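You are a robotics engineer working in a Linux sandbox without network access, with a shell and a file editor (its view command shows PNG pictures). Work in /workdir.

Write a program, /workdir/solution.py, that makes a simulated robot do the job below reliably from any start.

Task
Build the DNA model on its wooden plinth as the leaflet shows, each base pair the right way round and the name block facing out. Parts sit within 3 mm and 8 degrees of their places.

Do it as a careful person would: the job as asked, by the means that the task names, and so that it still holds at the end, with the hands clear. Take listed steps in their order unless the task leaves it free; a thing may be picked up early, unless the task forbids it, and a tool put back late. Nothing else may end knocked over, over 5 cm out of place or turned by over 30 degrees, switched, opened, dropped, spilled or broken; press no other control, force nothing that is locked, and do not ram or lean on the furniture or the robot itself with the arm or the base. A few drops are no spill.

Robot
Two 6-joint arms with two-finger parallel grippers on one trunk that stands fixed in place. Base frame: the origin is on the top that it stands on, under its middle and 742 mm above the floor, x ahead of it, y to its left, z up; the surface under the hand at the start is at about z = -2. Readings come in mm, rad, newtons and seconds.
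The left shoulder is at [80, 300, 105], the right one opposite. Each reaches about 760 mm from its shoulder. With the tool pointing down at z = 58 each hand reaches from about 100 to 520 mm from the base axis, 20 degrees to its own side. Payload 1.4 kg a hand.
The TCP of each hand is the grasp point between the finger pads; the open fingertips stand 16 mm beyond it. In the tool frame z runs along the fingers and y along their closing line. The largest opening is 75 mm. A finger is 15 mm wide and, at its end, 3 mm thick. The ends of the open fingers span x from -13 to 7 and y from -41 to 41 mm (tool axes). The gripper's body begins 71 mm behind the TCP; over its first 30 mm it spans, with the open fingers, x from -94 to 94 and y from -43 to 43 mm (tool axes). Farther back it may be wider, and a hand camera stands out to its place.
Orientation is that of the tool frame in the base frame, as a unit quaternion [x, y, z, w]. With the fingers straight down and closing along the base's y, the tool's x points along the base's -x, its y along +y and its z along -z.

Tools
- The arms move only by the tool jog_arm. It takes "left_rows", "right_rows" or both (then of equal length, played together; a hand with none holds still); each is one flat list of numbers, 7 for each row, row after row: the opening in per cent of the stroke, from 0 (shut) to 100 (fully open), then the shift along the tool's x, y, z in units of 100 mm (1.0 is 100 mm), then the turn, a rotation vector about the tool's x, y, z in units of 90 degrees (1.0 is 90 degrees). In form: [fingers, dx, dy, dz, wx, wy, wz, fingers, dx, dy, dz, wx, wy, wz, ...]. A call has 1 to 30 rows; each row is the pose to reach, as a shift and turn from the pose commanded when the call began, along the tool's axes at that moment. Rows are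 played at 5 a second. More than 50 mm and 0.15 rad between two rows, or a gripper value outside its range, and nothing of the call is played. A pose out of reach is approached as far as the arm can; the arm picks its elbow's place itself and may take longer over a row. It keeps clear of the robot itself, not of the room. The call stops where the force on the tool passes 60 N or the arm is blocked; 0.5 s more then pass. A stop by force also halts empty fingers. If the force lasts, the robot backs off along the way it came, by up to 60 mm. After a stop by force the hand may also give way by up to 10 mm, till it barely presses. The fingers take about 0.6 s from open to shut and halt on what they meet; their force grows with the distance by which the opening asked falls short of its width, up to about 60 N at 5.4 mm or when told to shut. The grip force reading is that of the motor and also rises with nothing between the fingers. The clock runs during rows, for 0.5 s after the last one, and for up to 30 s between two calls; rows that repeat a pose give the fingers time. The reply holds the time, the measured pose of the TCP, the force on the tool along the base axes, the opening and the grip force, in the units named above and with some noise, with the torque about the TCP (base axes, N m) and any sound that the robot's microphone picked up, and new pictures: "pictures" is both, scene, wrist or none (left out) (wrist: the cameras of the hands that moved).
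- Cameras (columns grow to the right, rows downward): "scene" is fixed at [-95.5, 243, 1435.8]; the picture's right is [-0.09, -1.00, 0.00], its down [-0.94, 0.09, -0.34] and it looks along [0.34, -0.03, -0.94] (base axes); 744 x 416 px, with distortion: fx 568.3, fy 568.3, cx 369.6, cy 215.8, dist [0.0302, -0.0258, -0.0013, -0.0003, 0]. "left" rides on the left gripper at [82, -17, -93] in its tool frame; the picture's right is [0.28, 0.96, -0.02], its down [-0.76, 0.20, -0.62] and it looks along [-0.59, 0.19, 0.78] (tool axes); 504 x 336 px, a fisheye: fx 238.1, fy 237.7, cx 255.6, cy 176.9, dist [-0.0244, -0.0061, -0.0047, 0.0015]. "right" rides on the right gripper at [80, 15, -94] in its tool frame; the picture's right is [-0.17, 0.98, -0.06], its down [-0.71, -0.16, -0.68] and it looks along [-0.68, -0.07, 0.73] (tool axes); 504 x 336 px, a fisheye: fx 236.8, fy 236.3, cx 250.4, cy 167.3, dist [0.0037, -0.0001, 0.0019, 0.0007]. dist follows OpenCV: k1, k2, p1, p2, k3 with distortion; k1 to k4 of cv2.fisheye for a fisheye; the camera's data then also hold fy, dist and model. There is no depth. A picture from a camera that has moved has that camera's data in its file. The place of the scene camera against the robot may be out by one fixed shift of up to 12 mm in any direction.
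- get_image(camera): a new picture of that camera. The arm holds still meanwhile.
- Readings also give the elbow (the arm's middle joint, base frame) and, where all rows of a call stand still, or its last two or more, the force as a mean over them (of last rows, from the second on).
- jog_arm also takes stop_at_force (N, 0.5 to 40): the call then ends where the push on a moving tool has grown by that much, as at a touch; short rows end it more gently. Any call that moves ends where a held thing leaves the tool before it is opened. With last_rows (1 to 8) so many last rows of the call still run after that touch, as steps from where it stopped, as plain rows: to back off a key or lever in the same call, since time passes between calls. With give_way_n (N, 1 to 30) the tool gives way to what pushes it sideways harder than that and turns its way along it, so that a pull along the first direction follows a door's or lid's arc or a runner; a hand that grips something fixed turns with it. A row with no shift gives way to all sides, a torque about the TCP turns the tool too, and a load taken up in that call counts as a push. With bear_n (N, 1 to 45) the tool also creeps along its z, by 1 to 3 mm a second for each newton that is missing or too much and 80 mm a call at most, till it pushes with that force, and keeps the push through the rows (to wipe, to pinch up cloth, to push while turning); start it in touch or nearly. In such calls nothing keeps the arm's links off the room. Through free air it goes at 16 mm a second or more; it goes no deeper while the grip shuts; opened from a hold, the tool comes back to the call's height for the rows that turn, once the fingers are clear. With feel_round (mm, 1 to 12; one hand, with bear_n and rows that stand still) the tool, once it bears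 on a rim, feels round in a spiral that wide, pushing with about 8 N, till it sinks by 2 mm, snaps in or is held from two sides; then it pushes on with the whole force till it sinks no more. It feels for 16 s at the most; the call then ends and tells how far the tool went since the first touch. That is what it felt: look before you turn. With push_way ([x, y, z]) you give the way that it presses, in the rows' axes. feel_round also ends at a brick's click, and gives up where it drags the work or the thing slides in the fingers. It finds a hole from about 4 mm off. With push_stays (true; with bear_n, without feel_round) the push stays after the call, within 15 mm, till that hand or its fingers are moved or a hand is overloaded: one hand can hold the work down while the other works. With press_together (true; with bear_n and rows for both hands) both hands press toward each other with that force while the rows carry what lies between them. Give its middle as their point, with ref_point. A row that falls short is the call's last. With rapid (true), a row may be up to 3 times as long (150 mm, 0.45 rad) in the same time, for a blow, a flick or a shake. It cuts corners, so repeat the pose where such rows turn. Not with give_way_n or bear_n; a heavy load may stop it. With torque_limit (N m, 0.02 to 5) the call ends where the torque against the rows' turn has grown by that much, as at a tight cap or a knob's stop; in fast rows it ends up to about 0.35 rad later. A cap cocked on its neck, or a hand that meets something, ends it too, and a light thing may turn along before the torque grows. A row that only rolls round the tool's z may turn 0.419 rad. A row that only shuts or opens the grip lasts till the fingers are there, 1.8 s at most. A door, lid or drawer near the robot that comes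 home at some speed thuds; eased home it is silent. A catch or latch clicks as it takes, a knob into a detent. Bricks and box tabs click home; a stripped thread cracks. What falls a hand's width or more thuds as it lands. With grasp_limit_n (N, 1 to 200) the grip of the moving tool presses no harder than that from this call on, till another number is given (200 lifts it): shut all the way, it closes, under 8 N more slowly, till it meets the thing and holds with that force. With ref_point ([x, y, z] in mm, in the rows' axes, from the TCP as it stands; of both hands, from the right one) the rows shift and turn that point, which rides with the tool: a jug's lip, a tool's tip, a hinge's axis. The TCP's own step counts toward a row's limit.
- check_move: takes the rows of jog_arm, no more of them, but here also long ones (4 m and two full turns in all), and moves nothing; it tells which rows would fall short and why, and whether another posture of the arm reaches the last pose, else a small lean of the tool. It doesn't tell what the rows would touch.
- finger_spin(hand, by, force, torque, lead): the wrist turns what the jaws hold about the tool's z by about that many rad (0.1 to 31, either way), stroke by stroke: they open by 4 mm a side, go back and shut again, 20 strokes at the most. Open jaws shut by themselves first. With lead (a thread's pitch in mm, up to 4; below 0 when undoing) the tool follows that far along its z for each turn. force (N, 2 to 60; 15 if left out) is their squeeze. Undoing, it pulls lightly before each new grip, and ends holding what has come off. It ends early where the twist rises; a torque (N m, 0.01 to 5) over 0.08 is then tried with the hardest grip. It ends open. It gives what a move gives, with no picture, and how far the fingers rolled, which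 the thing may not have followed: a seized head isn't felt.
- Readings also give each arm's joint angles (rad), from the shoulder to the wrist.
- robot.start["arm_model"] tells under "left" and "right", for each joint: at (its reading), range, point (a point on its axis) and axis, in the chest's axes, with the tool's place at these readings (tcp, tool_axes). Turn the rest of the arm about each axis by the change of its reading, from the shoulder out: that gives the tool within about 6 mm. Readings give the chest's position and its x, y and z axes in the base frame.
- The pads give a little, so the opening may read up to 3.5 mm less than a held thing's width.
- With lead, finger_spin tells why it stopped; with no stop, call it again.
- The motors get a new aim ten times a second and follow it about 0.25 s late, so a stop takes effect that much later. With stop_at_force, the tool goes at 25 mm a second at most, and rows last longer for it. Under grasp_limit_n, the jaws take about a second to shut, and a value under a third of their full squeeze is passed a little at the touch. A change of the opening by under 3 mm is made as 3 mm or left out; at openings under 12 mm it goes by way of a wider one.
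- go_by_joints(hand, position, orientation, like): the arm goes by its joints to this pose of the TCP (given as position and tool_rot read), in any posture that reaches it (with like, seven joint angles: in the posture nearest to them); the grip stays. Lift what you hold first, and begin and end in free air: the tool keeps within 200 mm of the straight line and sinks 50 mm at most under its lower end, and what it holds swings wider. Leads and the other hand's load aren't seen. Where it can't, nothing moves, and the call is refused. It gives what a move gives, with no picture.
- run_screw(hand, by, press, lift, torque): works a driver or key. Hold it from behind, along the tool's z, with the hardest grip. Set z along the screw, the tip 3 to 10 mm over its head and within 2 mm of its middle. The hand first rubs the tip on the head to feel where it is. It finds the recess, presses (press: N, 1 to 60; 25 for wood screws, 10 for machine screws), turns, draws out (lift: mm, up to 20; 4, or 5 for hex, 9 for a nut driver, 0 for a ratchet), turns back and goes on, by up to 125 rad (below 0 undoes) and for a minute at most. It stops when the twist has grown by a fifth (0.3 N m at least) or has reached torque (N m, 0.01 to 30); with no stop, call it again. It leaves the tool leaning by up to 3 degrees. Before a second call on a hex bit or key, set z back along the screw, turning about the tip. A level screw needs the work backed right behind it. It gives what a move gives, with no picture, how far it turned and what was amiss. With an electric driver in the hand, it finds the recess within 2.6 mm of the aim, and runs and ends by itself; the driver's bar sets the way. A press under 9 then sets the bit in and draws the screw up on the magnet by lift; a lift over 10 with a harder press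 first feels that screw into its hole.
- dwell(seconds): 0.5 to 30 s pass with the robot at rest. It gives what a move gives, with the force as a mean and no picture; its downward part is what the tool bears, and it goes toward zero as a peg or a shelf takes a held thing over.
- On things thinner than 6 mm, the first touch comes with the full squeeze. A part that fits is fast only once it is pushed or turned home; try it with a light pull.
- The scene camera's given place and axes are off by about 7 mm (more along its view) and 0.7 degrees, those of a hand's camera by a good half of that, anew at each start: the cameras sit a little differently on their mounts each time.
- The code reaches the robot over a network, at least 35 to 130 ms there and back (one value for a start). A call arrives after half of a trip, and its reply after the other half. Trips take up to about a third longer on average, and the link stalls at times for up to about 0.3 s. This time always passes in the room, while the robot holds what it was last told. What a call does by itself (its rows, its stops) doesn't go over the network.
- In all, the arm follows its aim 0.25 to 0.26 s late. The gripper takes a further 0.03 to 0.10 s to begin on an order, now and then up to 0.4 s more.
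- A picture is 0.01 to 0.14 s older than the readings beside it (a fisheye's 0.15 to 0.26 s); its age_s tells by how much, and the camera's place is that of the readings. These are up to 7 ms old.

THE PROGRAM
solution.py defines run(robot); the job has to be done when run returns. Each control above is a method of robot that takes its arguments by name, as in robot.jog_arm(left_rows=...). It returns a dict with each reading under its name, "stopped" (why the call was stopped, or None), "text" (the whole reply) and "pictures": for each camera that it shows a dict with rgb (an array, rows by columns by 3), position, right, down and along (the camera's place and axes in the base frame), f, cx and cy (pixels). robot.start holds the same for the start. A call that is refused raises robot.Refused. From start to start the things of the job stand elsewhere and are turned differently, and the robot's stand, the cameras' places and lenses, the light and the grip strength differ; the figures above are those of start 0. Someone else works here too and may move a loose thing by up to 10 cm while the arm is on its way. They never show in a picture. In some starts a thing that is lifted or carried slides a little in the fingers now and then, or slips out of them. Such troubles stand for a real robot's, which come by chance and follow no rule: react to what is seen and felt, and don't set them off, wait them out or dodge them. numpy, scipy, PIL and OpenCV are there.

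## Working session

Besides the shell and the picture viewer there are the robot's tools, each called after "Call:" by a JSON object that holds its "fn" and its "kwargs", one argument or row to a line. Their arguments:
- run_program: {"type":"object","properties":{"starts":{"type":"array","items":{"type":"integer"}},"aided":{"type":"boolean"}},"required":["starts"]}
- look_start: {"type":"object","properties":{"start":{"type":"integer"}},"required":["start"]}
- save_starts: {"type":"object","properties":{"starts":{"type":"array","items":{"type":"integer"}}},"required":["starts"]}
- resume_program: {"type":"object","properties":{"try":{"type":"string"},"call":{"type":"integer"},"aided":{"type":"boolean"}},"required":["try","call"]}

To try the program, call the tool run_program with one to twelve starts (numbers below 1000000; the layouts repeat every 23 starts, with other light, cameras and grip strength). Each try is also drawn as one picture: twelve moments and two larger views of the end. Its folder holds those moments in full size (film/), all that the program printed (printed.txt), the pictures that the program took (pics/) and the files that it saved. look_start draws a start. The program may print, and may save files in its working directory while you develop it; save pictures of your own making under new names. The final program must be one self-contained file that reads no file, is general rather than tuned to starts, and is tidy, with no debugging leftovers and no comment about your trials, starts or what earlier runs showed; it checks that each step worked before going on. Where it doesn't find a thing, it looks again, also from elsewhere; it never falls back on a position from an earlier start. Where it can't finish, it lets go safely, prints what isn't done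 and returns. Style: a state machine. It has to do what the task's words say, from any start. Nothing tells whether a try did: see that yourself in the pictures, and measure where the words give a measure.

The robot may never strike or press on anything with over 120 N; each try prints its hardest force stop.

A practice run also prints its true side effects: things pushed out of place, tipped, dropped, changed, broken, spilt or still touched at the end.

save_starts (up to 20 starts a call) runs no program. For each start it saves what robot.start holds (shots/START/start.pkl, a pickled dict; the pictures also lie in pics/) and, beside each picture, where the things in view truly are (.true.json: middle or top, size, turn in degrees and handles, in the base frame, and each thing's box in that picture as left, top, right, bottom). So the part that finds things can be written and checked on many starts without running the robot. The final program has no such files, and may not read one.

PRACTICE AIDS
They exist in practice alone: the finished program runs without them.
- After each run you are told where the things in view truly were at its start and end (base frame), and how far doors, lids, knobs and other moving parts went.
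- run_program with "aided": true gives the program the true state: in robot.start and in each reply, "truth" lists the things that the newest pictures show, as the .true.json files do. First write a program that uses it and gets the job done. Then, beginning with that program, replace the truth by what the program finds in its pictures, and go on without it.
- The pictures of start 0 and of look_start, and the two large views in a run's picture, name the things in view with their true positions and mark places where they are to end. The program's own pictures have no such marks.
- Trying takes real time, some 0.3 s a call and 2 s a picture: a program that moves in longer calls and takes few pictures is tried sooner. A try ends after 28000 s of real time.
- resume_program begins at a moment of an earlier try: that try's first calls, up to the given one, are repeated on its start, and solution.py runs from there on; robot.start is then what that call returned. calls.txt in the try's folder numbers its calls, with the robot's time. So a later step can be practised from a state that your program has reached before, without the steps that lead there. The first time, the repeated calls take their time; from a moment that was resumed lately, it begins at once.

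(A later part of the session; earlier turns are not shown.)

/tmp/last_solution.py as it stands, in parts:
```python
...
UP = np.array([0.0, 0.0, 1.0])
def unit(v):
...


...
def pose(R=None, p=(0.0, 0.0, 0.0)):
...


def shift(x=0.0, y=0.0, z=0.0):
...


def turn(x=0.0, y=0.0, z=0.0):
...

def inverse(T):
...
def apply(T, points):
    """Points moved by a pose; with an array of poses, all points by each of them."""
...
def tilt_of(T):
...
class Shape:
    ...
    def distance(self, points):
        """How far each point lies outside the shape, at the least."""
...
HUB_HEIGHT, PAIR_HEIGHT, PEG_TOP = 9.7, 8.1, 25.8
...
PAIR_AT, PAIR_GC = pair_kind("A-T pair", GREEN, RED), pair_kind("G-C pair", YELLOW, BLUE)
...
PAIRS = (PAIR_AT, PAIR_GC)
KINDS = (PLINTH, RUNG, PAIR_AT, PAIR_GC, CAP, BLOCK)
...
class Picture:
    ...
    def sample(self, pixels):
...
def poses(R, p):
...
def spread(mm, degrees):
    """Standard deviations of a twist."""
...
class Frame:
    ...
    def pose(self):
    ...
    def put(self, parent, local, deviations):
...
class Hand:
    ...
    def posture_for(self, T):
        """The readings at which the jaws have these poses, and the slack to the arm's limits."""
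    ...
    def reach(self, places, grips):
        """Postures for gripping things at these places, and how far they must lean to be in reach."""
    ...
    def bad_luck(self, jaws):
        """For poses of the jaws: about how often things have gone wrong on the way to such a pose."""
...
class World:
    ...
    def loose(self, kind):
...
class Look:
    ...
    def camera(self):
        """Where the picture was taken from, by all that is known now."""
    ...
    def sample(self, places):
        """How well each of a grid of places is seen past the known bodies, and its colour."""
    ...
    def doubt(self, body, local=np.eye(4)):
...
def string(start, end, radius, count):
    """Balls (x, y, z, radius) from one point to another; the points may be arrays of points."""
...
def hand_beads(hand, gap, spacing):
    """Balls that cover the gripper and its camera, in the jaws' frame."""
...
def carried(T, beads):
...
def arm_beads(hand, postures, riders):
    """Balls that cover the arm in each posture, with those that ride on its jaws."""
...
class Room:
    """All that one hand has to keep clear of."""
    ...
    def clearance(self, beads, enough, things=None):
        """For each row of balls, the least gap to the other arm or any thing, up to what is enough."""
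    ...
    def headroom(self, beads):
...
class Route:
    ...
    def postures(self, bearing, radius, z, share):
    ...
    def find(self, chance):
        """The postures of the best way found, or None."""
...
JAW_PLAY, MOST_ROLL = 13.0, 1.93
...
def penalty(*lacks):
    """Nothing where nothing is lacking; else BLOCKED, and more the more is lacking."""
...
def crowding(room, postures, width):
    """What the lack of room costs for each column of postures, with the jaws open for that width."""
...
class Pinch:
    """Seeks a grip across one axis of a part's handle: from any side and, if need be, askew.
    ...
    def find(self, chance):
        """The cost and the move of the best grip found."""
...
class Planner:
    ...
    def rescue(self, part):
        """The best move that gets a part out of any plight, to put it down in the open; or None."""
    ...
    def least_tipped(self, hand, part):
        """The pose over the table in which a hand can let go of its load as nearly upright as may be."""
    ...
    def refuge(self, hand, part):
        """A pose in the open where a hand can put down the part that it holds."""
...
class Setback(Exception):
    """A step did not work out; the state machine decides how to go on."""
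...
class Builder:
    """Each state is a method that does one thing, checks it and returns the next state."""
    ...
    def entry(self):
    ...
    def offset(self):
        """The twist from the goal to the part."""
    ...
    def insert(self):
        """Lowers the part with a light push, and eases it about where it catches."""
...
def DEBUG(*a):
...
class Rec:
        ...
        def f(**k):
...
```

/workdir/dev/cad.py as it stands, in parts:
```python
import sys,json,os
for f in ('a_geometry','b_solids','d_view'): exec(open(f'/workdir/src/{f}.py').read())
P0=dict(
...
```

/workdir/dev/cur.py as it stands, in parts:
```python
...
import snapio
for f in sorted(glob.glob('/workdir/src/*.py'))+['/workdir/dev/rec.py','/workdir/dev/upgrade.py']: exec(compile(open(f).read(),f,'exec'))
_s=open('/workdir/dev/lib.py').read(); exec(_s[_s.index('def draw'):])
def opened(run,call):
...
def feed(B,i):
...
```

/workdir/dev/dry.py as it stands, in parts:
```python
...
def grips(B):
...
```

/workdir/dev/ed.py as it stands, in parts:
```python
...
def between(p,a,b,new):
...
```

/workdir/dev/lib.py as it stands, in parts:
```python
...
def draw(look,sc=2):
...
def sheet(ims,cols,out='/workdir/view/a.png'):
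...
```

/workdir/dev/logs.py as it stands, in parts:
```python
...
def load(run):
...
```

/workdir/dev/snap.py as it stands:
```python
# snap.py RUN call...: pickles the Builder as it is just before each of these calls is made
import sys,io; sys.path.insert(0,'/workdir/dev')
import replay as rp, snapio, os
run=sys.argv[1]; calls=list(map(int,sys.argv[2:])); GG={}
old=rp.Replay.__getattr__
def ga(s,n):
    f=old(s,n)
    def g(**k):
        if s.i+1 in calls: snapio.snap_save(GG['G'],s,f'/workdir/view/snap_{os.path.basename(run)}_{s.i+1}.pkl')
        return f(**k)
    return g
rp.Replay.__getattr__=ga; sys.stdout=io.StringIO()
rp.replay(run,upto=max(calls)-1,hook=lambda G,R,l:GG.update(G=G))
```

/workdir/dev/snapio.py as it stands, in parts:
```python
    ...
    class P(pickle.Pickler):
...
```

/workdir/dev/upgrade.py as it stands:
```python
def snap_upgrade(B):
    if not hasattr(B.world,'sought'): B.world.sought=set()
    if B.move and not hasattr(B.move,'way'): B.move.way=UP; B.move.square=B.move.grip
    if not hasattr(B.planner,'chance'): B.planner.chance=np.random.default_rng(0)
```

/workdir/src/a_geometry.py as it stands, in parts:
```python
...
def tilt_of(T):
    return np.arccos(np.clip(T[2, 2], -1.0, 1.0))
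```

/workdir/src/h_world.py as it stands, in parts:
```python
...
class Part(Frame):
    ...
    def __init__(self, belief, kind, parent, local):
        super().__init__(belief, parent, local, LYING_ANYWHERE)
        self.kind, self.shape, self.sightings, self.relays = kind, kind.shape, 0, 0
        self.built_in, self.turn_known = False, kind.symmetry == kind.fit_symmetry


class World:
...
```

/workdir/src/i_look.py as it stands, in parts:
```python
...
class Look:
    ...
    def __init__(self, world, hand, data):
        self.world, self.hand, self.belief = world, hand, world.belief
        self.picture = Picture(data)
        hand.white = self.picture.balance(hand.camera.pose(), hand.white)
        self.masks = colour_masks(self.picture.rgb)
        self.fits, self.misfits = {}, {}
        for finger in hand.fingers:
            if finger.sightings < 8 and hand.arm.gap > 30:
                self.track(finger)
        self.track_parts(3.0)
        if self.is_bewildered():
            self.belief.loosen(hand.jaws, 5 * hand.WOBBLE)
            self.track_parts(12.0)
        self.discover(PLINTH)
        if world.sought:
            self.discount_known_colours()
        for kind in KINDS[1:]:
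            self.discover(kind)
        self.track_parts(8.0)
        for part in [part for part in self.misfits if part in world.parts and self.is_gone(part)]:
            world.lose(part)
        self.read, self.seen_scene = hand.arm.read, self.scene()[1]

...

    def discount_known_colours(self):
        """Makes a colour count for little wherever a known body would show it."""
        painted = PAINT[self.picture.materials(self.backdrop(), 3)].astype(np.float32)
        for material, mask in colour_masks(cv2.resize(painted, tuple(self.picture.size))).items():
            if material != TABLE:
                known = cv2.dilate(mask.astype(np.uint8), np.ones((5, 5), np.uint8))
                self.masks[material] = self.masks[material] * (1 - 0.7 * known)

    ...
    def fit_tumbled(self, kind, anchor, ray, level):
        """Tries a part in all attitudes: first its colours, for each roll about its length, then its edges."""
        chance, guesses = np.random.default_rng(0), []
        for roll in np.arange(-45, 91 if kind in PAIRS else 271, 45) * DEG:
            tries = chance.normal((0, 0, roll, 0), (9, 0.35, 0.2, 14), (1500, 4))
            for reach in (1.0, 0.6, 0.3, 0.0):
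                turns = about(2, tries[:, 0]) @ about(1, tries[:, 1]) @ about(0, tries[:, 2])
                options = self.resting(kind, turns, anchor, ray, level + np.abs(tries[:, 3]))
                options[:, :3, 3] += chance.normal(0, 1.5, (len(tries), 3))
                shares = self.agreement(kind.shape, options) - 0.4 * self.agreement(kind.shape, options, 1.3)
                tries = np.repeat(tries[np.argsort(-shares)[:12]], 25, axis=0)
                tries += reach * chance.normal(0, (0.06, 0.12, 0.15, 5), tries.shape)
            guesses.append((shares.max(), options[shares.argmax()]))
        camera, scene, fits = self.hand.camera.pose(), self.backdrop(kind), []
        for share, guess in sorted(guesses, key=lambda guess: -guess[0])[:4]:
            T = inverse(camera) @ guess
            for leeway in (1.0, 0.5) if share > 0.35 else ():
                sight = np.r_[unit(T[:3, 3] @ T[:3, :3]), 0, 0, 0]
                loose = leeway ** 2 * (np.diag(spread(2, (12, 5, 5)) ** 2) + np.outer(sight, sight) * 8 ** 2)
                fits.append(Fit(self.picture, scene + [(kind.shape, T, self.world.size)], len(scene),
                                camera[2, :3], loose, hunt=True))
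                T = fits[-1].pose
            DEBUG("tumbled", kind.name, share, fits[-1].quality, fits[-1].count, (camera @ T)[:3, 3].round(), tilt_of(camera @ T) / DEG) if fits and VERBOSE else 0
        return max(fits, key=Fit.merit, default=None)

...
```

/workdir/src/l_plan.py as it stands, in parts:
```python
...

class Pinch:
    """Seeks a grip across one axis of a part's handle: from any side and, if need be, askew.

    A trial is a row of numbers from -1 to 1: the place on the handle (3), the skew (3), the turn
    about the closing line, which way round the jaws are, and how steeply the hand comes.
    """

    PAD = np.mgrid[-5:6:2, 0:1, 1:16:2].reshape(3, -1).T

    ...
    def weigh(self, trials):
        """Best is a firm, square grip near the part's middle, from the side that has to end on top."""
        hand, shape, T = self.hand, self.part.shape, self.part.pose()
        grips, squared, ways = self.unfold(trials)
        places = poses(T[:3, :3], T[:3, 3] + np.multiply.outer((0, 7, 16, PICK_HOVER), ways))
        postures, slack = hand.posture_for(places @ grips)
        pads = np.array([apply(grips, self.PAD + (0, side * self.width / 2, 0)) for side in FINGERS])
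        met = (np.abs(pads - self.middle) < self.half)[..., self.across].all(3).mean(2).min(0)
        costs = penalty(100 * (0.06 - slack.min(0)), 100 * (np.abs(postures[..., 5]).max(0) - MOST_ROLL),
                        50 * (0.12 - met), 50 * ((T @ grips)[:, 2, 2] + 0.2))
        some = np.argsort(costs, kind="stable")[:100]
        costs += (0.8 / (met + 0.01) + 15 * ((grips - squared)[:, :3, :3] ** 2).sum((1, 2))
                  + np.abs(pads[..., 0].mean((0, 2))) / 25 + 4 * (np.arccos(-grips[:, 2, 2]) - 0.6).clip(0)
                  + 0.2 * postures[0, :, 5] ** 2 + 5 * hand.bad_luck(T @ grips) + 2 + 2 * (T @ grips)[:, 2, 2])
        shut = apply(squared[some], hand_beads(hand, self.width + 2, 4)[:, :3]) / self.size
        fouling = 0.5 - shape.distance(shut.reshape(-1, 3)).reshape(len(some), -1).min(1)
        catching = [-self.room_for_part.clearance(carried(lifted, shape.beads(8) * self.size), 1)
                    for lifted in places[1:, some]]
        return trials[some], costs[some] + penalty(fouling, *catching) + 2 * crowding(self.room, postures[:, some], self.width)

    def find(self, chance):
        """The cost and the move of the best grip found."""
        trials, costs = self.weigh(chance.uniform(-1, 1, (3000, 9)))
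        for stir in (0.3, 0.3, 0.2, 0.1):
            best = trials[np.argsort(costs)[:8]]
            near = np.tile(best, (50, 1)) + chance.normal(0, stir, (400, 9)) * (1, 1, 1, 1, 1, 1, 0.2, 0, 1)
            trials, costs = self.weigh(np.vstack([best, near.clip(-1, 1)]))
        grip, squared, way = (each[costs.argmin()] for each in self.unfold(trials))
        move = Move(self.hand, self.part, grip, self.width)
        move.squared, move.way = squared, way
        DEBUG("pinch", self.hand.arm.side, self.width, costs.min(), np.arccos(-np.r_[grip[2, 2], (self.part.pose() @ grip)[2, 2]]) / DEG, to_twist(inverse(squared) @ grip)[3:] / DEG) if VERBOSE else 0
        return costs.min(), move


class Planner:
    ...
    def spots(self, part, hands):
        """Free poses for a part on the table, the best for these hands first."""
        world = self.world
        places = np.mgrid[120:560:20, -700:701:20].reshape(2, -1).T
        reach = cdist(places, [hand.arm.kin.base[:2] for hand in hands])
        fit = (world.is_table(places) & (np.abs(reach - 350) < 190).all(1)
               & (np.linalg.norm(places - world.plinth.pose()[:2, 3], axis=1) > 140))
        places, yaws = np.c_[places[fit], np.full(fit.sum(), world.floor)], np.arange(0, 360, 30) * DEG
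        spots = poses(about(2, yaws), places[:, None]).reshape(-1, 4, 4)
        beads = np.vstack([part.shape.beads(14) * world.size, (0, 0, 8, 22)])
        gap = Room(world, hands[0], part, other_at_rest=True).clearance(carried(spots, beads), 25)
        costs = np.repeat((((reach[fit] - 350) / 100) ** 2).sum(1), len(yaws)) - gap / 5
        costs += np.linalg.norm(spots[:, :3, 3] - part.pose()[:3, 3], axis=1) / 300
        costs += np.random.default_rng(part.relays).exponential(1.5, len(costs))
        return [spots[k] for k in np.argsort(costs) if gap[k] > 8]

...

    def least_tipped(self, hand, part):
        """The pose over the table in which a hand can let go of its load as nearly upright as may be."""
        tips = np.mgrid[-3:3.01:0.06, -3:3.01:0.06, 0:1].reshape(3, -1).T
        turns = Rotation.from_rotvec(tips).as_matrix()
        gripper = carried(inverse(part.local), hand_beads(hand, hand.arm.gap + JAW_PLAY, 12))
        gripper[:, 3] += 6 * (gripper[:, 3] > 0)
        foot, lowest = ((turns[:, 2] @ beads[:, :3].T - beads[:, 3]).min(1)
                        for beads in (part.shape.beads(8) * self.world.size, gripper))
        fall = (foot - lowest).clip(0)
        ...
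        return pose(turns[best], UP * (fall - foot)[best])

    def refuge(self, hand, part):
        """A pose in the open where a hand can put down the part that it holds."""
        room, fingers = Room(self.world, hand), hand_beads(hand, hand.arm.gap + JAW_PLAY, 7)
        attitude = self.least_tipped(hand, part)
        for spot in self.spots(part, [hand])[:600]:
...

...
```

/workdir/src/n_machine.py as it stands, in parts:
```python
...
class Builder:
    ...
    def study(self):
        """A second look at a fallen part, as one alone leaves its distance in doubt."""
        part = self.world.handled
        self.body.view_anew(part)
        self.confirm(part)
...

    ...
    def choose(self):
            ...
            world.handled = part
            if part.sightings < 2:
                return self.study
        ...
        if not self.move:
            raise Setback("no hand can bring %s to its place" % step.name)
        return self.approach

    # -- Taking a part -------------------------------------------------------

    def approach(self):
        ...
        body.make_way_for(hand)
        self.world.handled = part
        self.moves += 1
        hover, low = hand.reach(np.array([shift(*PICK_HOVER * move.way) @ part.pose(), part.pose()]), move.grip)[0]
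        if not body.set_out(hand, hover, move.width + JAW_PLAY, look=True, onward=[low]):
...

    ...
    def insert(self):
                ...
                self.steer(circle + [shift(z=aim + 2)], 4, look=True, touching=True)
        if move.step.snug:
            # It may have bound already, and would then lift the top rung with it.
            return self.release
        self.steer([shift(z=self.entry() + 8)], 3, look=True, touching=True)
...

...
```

View /workdir/view/a.png

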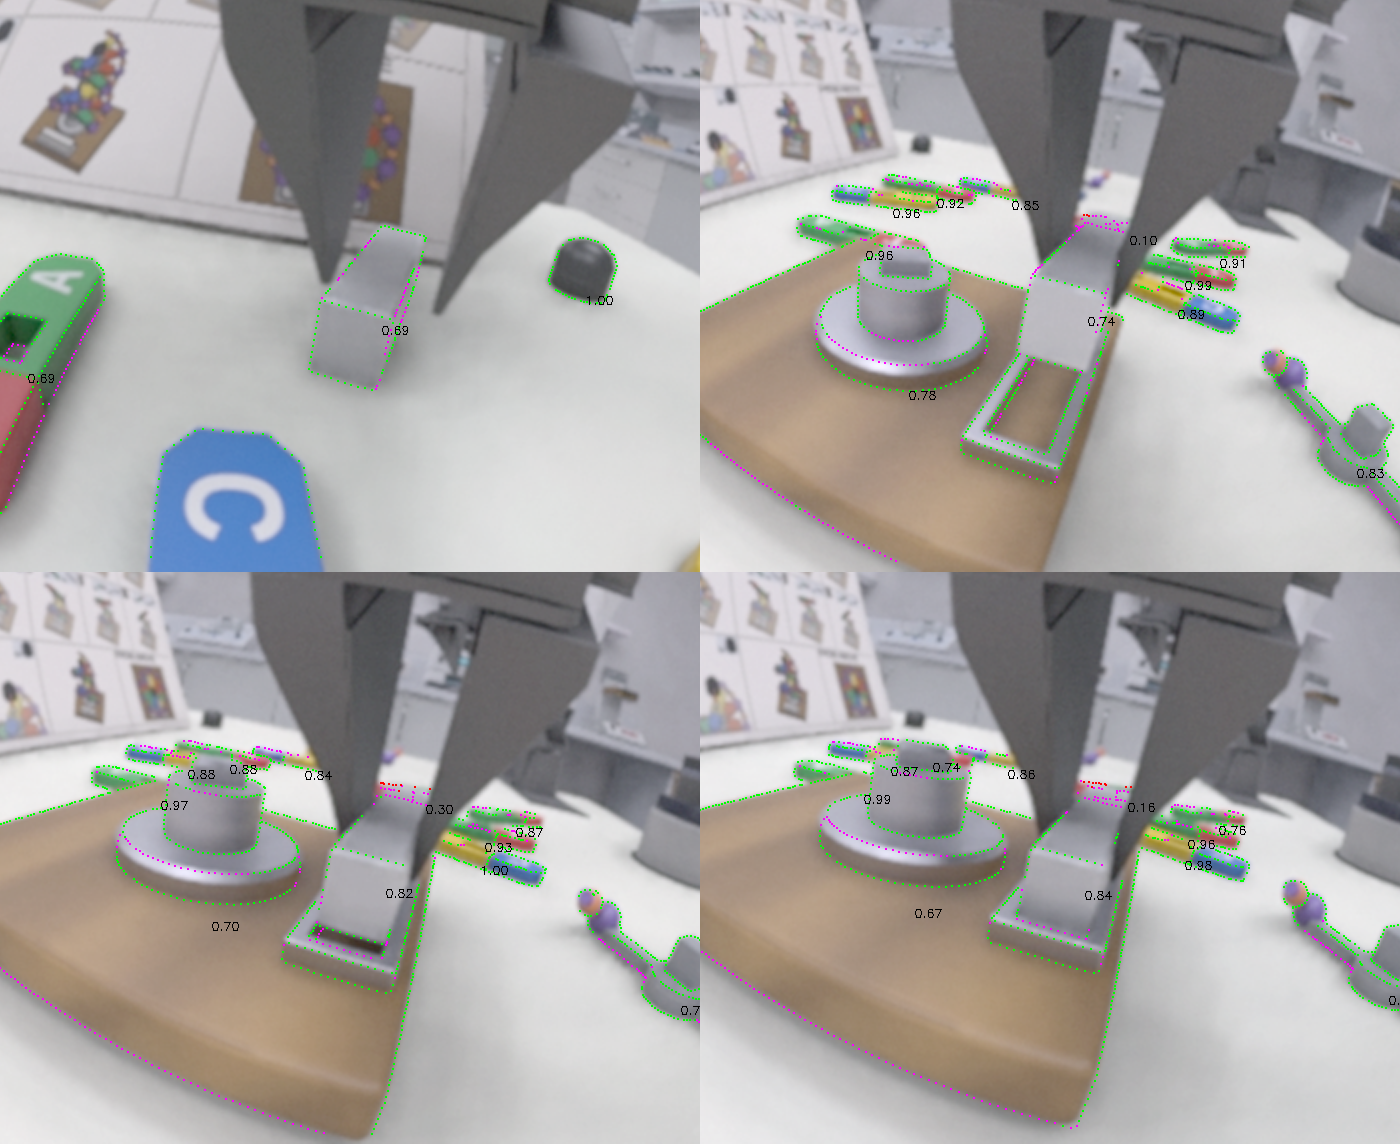

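```bash
cd /workdir && cat > /tmp/t1.py <<'E'
exec(open('dev/cur.py').read())
VERBOSE=True
B=opened('023_start69',122)
for p in filter(B.world.is_astray,B.world.parts): B.planner.rescue(p); print(apply(inverse(B.world.leaflet[0]),p.pose()[:3,3]))
ims=[draw(l,1.3) for l in B.body.looks[-4:-1]]
B=opened('023_start69',92)
for i in range(92,98):
    lk=feed(B,i)
    if lk: ims.append(draw(lk,1.3))
sheet(ims[:6],3)
E
python /tmp/t1.py | grep -v slid
```

```text
  [121] pinch left 21.09 3122.77 [108.61  64.53] [-25.78   0.     6.17] 
  [121] pinch left 7.91 1038.24 [96.88 42.66] [ 6.88 -0.    1.05] 
  [121] pinch right 21.09 3129.38 [118.29  64.66] [-25.78  -0.     9.96] 
  [121] pinch right 7.91 1036.69 [91.07 38.39] [1.07 0.   0.41] 
  [121] rescue cost 1036.69 
[ -36.1  -172.58   10.74]
  [92] tumbled G-C pair 0.61 0.33 102 [ 444. -164.   27.] 58.51 
  [92] tumbled G-C pair 0.60 0.41 179 [ 439. -183.   45.] 10.70 
  [92] tumbled G-C pair 0.57 0.45 123 [ 438. -154.   16.] 25.80 
  [92] tumbled G-C pair 0.54 0.36 103 [ 432. -169.   35.] 60.25 
  [92] tumbled G-C pair 0.69 0.30 66 [ 435. -181.   22.] 56.64 
  [92] tumbled G-C pair 0.67 0.19 68 [ 438. -185.   31.] 56.37 
  [92] tumbled G-C pair 0.61 0.36 96 [ 443. -160.   22.] 54.71 
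  [92] tumbled G-C pair 0.57 0.69 123 [ 437. -170.   37.] 87.95 
  [94] tumbled G-C pair 0.62 0.54 74 [ 445. -180.   30.] 45.60 
  [94] tumbled G-C pair 0.61 0.54 68 [ 443. -178.   38.] 49.09 
  [94] tumbled G-C pair 0.61 0.57 69 [ 446. -182.   27.] 42.57 
  [94] tumbled G-C pair 0.57 0.41 69 [ 441. -183.   29.] 40.87 
  [94] tumbled G-C pair 0.64 0.79 14 [ 431. -163.   47.] 71.93 
  [94] tumbled G-C pair 0.63 0.43 35 [ 435. -168.   39.] 68.39 
  [94] tumbled G-C pair 0.61 0.56 66 [ 443. -178.   38.] 49.32 
  [94] tumbled G-C pair 0.57 0.37 65 [ 449. -189.   17.] 62.28 
  [96] tumbled G-C pair 0.61 0.53 51 [ 453. -180.   29.] 87.40 
  [96] tumbled G-C pair 0.54 0.65 49 [ 448. -173.   37.] 87.19 
  [96] tumbled G-C pair 0.54 0.65 60 [ 450. -172.   33.] 87.43 
  [96] tumbled G-C pair 0.45 0.28 88 [ 455. -177.   21.] 62.27 
  [96] tumbled G-C pair 0.59 0.04 58 [ 576. -116.   15.] 81.52 
  [96] tumbled G-C pair 0.58 0.10 47 [ 556. -119.   24.] 82.32 
  [96] tumbled G-C pair 0.56 0.17 30 [ 581. -124.    8.] 72.15 
  [96] tumbled G-C pair 0.50 0.13 34 [ 549. -128.   30.] 64.35 
```

View /workdir/view/a.png

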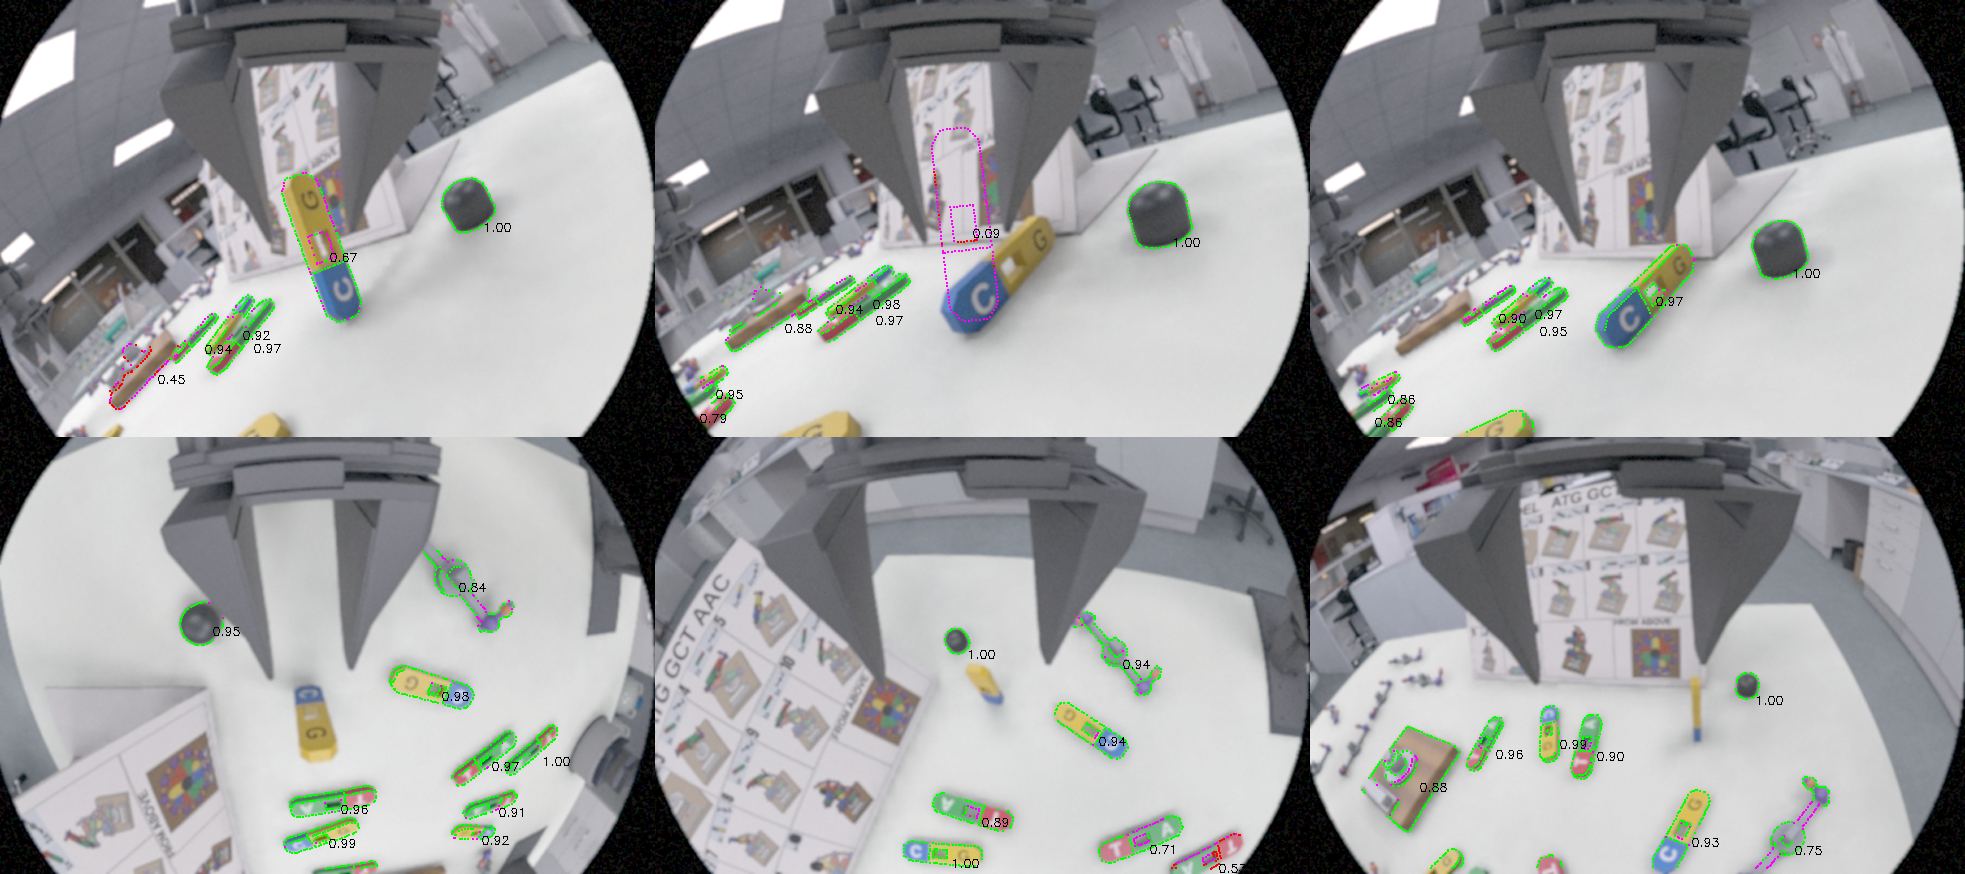

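```bash
cd /workdir && python dev/snap.py runs/023_start49 52 64 2>&1 | tail -3; cat > /tmp/t1.py <<'E'
exec(open('dev/cur.py').read())
B=opened('023_start69',122); w=B.world
p=next(filter(w.is_astray,w.parts)); P=Pinch(w,w.hands[1],p,p.kind.handles[0],2); c,m=P.find(np.random.default_rng(0))
post=w.hands[1].posture_for(p.pose()@m.grip)[0][None]
beads=arm_beads(w.hands[1],post,hand_beads(w.hands[1],21,7))
for t in P.room.things:
    g=P.room.clearance(beads,20,[t])
    if g.min()<20: print(t[1][:3,3],g)
print(P.room.headroom(beads),[(q.kind.name,q.pose()[:3,3].round(),q.sightings) for q in w.parts if np.linalg.norm(q.pose()[:2,3]-p.pose()[:2,3])<70])
print(p.shape.distance(np.array([[0,0,-1.],[0,0,9.1],[20,0,9.1],[20,0,-1]])), m.squared.round(2))
ims=[]
for r,c in (('023_start49',52),('023_start49',64),('023_start69',115)):
    B=opened(r,c); lk=feed(B,c) or B.body.looks[-1]; ims.append(draw(lk,1.3))
sheet(ims,3)
E
python /tmp/t1.py | grep -v slid
```

```text
[ 329.59 -163.44   -1.46] [14.34]
[ 469.31 -170.29    8.89] [6.53]
[514.25  -1.63  -1.85] [14.38]
[2.4] [('G-C pair', array([ 469., -170.,    9.]), 2)]
[5.4 5.4 1.  1. ] [[-0.82 -0.    0.57 -1.44]
 [-0.57 -0.   -0.82  8.8 ]
 [ 0.   -1.    0.    3.95]
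 [ 0.    0.    0.    1.  ]]
  [52] LOSE rung [ 292. -703.   -7.] 9 
  [52] ADD rung [ 292. -712.   -7.] 0.10 
  [52] ADD A-T pair [ 383. -644.   -7.] 0.02 
  [64] ADD G-C pair [ 308. -562.   -7.] 0.04 
```

View /workdir/view/a.png

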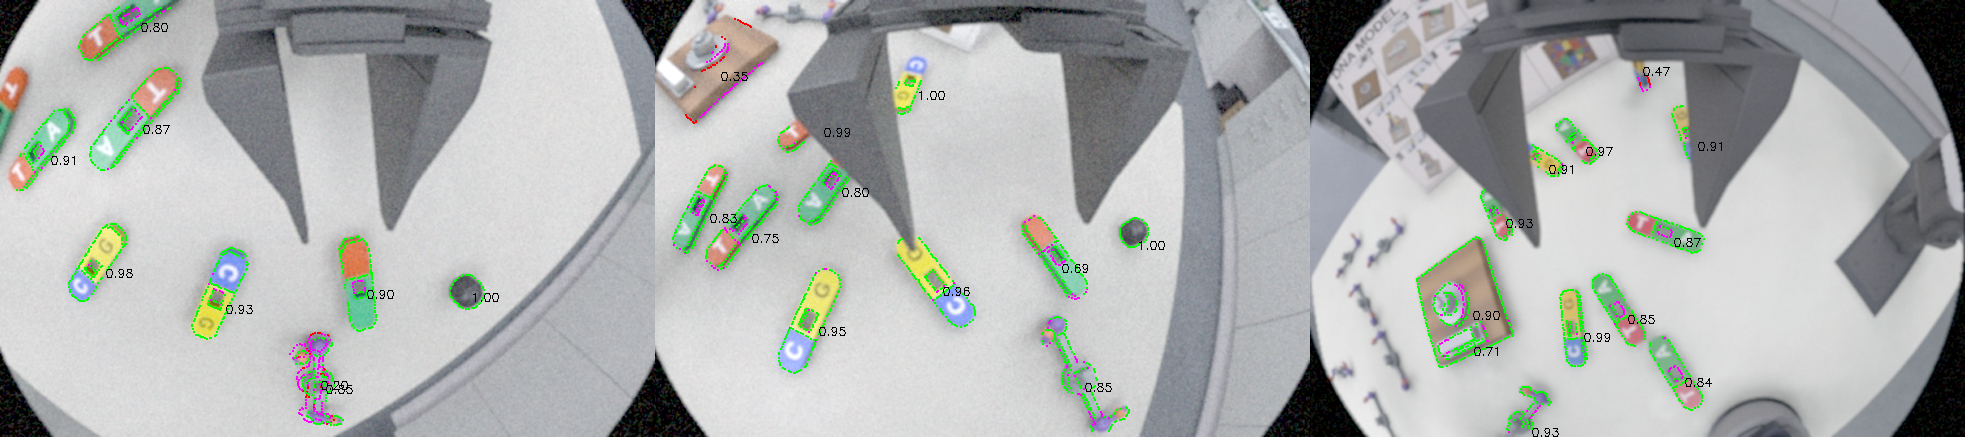

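```bash
cd /workdir; cat > /tmp/e.py <<'E'
import sys; sys.path.insert(0,'dev'); from ed import *
between('l_plan','    def least_tipped(self','    def refuge(','')
sub('l_plan','''class Pinch:''','''def least_tipped(hand, part, size, grips, width):
    """For each grip, the pose over the table in which the hand can let go of the part most nearly upright."""
    leans = np.mgrid[-1.4:1.41:0.08, -1.4:1.41:0.08, 0:1].reshape(3, -1).T
    # Ways that may point up, in the jaws' axes and then in the part's.
    ups = np.vstack([grips[:, 2, :3], Rotation.from_rotvec(leans[np.linalg.norm(leans, axis=1) < 1.4]).apply(-UP)])
    gripper, beads = hand_beads(hand, width + JAW_PLAY, 7), part.shape.beads(10) * size
    lowest = (ups @ gripper[:, :3].T - gripper[:, 3] - 6 * (gripper[:, 3] > 0)).min(1)
    ups = ups @ grips[:, :3, :3].transpose(0, 2, 1)
    foot = (ups @ beads[:, :3].T - beads[:, 3]).min(2)
    fall = (foot - lowest - (ups * grips[:, None, :3, 3]).sum(2)).clip(0)
    tilt = np.arccos(ups[..., 2].clip(-1, 1))
    best = np.arange(len(grips)), (tilt + (fall / 8) ** 2).argmin(1)
    turns = Rotation.from_rotvec(unit(np.cross(ups[best], UP)) * tilt[best][:, None])
    return poses(turns.as_matrix(), np.outer((fall - foot)[best], UP))


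class Pinch:''')
sub('l_plan','attitude = self.least_tipped(hand, part)','attitude = least_tipped(hand, part, self.world.size, inverse(part.local)[None], hand.arm.gap)[0]')
sub('a_geometry','T[2, 2], -1.0','T[..., 2, 2], -1.0')
between('l_plan','''        costs += (0.8 / (met''','''    def find(self, chance):''','''        costs += (0.8 / (met + 0.01) + 15 * ((grips - squared)[:, :3, :3] ** 2).sum((1, 2))
                  + np.abs(pads[..., 0].mean((0, 2))) / 25 + 2 * (1 + (T @ grips)[:, 2, 2])
                  + 0.2 * postures[0, :, 5] ** 2 + 5 * hand.bad_luck(T @ grips))
        tilt = tilt_of(least_tipped(hand, self.part, self.size, squared[some], self.width))
        shut = apply(squared[some], hand_beads(hand, self.width + 2, 4)[:, :3]) / self.size
        fouling = 0.5 - shape.distance(shut.reshape(-1, 3)).reshape(len(some), -1).min(1)
        lying, *lifted = (self.room_for_part.clearance(carried(each, shape.beads(8) * self.size), 0)
                          for each in places[:, some])
        return trials[some], (costs[some] + 4 * tilt + 20 * (tilt - 1.2).clip(0, 0.5) + penalty(fouling, *lying - lifted)
                              + 2 * crowding(self.room, postures[:, some], self.width))

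''')
sub('l_plan','''from the side that has to end on top."""''','''with which it can be stood upright."""''')
sub('l_plan','''        gap = Room(world, hands[0], part, other_at_rest=True).clearance(carried(spots, beads), 25)
        costs = np.repeat((((reach[fit] - 350) / 100) ** 2).sum(1), len(yaws)) - gap / 5
''','''        room = Room(world, hands[0], part, other_at_rest=True)
        gap, space = room.clearance(carried(spots, beads), 25), room.clearance(string(places, places, 0, 1), 120)
        costs = np.repeat((((reach[fit] - 350) / 100) ** 2).sum(1) - space / 15, len(yaws)) - gap / 5
''')
sub('n_machine','''        if move.step.snug:
            # It may have bound already, and would then lift the top rung with it.
''','''        if move.step.snug or self.offset()[2] < 0.62 * self.entry():
            # What has entered its seat may drop home; a snug part may have bound, and would lift its seat.
''')
sub('h_world','''kind.symmetry == kind.fit_symmetry
''','''kind.symmetry == kind.fit_symmetry
        self.top_known = kind not in PAIRS
''')
sub('i_look','''        self.read, self.seen_scene =''','''        for part in world.parts:
            if part in self.fits and part.parent is world.table and not part.top_known:
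                self.find_top(part)
        self.read, self.seen_scene =''')
sub('i_look','''    def discount_known_colours''','''    def find_top(self, pair):
        """Tells a pair's top, where that shows plainly, by the white letter on its shorter base."""
        eye = apply(inverse(pair.pose()), self.hand.camera.pose()[:3, 3])
        patch = np.mgrid[-33:-20, -6:7, 0:1].reshape(3, -1).T + UP * PAIR_HEIGHT * (eye[2] > 0)
        pixels, shown = self.shown(pair, patch)
        contrast = self.picture.sample(pixels[None])[0, :, 0 if pair.kind is PAIR_GC else 2].std()
        if shown.all() and abs(unit(eye)[2]) > 0.45:
            FACES.append((contrast, np.linalg.norm(eye), abs(unit(eye)[2]), pair.kind.name, self.fits[pair].quality))  # DEBUG
        
    def discount_known_colours''')
sub('i_look','(9, 0.35, 0.2, 14)','(9, 0.45, 0.2, 14)')
sub('/workdir/dev/upgrade.py',"    if not hasattr(B.world,'sought')","    for p in B.world.parts: p.__dict__.setdefault('top_known',p.kind not in PAIRS)\n    if not hasattr(B.world,'sought')")
E
python /tmp/e.py; cat > /tmp/t1.py <<'E'
exec(open('dev/cur.py').read())
import contextlib
def survey(run):
    global REC,L
    L=load(run)
    class REC:
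        start=last=L[0][2]; log=[]
        class Refused(Exception): pass
    B=Builder(REC)
    for i in range(1,8): feed(B,i)
    return B
A=[]
for run in sorted(glob.glob('runs/022_*')+glob.glob('runs/017_*')+glob.glob('runs/019_start6[234]'))[int(sys.argv[1])::2]:
    FACES=[]; B=survey(run[5:]); F=np.array([f[:3] for f in FACES])
    print(run[5:],[len(B.world.loose(k)) for k in KINDS],len(F),[ (F[(F[:,1]>a)&(F[:,1]<b),0].min(initial=9)).round(3).item() for a,b in((0,280),(280,340),(340,400),(400,600))],flush=True)
if sys.argv[1]=='0':
  for c in (52,64):
    FACES=[]; B=opened('023_start49',c); feed(B,c); print(sorted([(round(float(f[0]),3),round(f[1])) for f in FACES]))
E
(python /tmp/t1.py 0 > /tmp/o0 2>&1 & python /tmp/t1.py 1 > /tmp/o1 2>&1; wait); cat /tmp/o0 /tmp/o1 | grep -v "^  \["
```

```text
017_start51 [1, 9, 5, 4, 1, 0] 22 [0.234, 0.175, 0.165, 0.138]
017_start54 [1, 9, 5, 4, 1, 0] 39 [9.0, 0.203, 0.158, 0.076]
017_start57 [1, 9, 5, 4, 1, 0] 29 [0.259, 0.186, 0.167, 0.174]
017_start59 [1, 9, 5, 4, 1, 0] 33 [0.24, 0.222, 0.18, 0.114]
019_start62 [1, 9, 5, 4, 1, 0] 42 [9.0, 0.242, 0.166, 0.114]
019_start64 [1, 9, 5, 4, 1, 0] 35 [0.304, 0.233, 0.225, 0.154]
022_start49 [1, 9, 5, 4, 1, 0] 34 [0.165, 0.176, 0.102, 0.075]
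022_start52 [1, 9, 5, 4, 1, 0] 38 [9.0, 0.213, 0.201, 0.144]
022_start61 [1, 9, 5, 4, 1, 0] 40 [0.221, 0.177, 0.114, 0.069]
022_start66 [1, 9, 5, 4, 1, 0] 33 [0.195, 0.185, 0.128, 0.143]
022_start68 [1, 9, 5, 4, 1, 0] 32 [0.22, 0.195, 0.103, 0.078]
[(0.023, 259), (0.227, 281), (0.281, 249), (0.321, 234), (0.33, 247)]
[(0.022, 296), (0.259, 259), (0.263, 327), (0.279, 257), (0.281, 296)]
017_start53 [1, 9, 5, 4, 1, 0] 31 [0.301, 0.246, 0.223, 0.184]
017_start55 [1, 8, 5, 4, 1, 0] 39 [0.387, 0.296, 0.226, 0.187]
017_start58 [1, 9, 5, 4, 1, 0] 36 [0.209, 0.191, 0.145, 0.078]
017_start60 [1, 9, 5, 4, 1, 0] 39 [9.0, 0.187, 0.115, 0.129]
019_start63 [1, 9, 5, 4, 1, 0] 38 [9.0, 0.236, 0.127, 0.083]
022_start46 [1, 9, 5, 4, 1, 0] 43 [9.0, 0.188, 0.16, 0.096]
022_start51 [1, 9, 5, 4, 1, 0] 22 [0.234, 0.173, 0.158, 0.14]
022_start56 [1, 9, 5, 4, 1, 0] 37 [0.339, 0.261, 0.238, 0.126]
022_start65 [1, 9, 5, 4, 1, 0] 40 [0.301, 0.238, 0.2, 0.13]
022_start67 [1, 9, 5, 4, 1, 0] 36 [9.0, 0.211, 0.164, 0.104]
```

```bash
cd /workdir && cat > /tmp/e.py <<'E'
import sys; sys.path.insert(0,'dev'); from ed import *
between('i_look','''        if shown.all() and abs(unit(eye)[2]) > 0.45:''','    def discount_known','''        lettered, blank = contrast > 0.12, contrast < 0.06 and np.linalg.norm(eye) < 340
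        if shown.all() and abs(unit(eye)[2]) > 0.45 and (lettered or blank):
            pair.top_known = True
            if lettered != (eye[2] > 0):
                DEBUG("face down", contrast, eye)
                over = shift(z=PAIR_HEIGHT * self.world.size) @ turn(x=np.pi)
                pair.put(pair.parent, pair.local @ over, spread(2, 2))

''')
sub('h_world','''        self.kind, self.shape, self.sightings, self.relays = kind, kind.shape, 0, 0
''','''        self.kind, self.shape = kind, kind.shape
        self.sightings = self.studies = self.relays = 0
''')
sub('n_machine','if part.sightings < 2:','if not part.studies:')
sub('n_machine','''        """A second look at a fallen part, as one alone leaves its distance in doubt."""
        part = self.world.handled
''','''        """A closer look at a part of which it is not yet sure how it lies."""
        part = self.world.handled
        part.studies += 1
''')
sub('n_machine','''            raise Setback("no hand can bring %s to its place" % step.name)
        return self.approach
''','''            raise Setback("no hand can bring %s to its place" % step.name)
        world.handled = self.move.part
        return self.approach if world.handled.top_known or world.handled.studies > 3 else self.study
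''')
sub('n_machine','''        self.world.handled = part
        self.moves += 1
''','''        self.moves += 1
''')
E
python /tmp/e.py; cat > /tmp/t1.py <<'E'
exec(open('dev/cur.py').read())
VERBOSE=True
def go(B):
  for p in filter(B.world.is_astray,B.world.parts):
    t=time.time(); m=B.planner.rescue(p); print(time.time()-t)
    p.put(m.hand.jaws,inverse(m.squared),spread(1,1)); m.hand.arm.gap=m.width; B.planner.refuge(m.hand,p)
go(opened('023_start69',122))
B=opened('023_start49',52); feed(B,52); go(B)
E
python /tmp/t1.py | grep -v "slid\|tumbled"; python /tmp/t2.py | grep "rescue\|refuge\|^[0-9]*\."
```

```text
  [121] pinch left 21.09 2092.84 [108.53  64.58] [-25.78   0.     8.61] 
  [121] pinch left 7.91 5.52 [98.33 42.27] [ 8.35  0.   -6.42] 
  [121] pinch right 21.09 2106.76 [38.36 64.02] [25.78  0.   -0.01] 
  [121] pinch right 7.91 3.38 [90.77 14.65] [ 0.77  0.   -0.23] 
  [121] rescue cost 3.38 
3.5550107955932617
  [121] refuge [ 420. -240.] 28.15 10.35 
  [52] LOSE rung [ 292. -703.   -7.] 9 
  [52] ADD rung [ 292. -712.   -7.] 0.10 
  [52] ADD A-T pair [ 383. -644.   -7.] 0.02 
  [52] face down 0.28056374 [-141.82   20.56 -203.92] 
  [52] face down 0.023267543 [-141.49  -40.42  212.79] 
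  [52] pinch left 20.85 4952.45 [107.  73.] [-25.78   0.    17.19] 
  [52] pinch left 7.82 4271.45 [101.79  78.21] [-11.9  -0.   13.5] 
  [52] pinch right 20.85 12.07 [137.11  42.88] [ 0.43  0.   -0.12] 
  [52] pinch right 7.82 2111.60 [115.78  64.22] [-25.78  -0.     1.76] 
  [52] rescue cost 12.07 
3.3223373889923096
  [52] refuge [ 460. -580.] 71.30 37.56 
  [117] rescue cost 5.47 
10.042193412780762
  [117] refuge [320. 500.] 28.15 9.02 
10.670284986495972
  [9] rescue cost 4.93 
```

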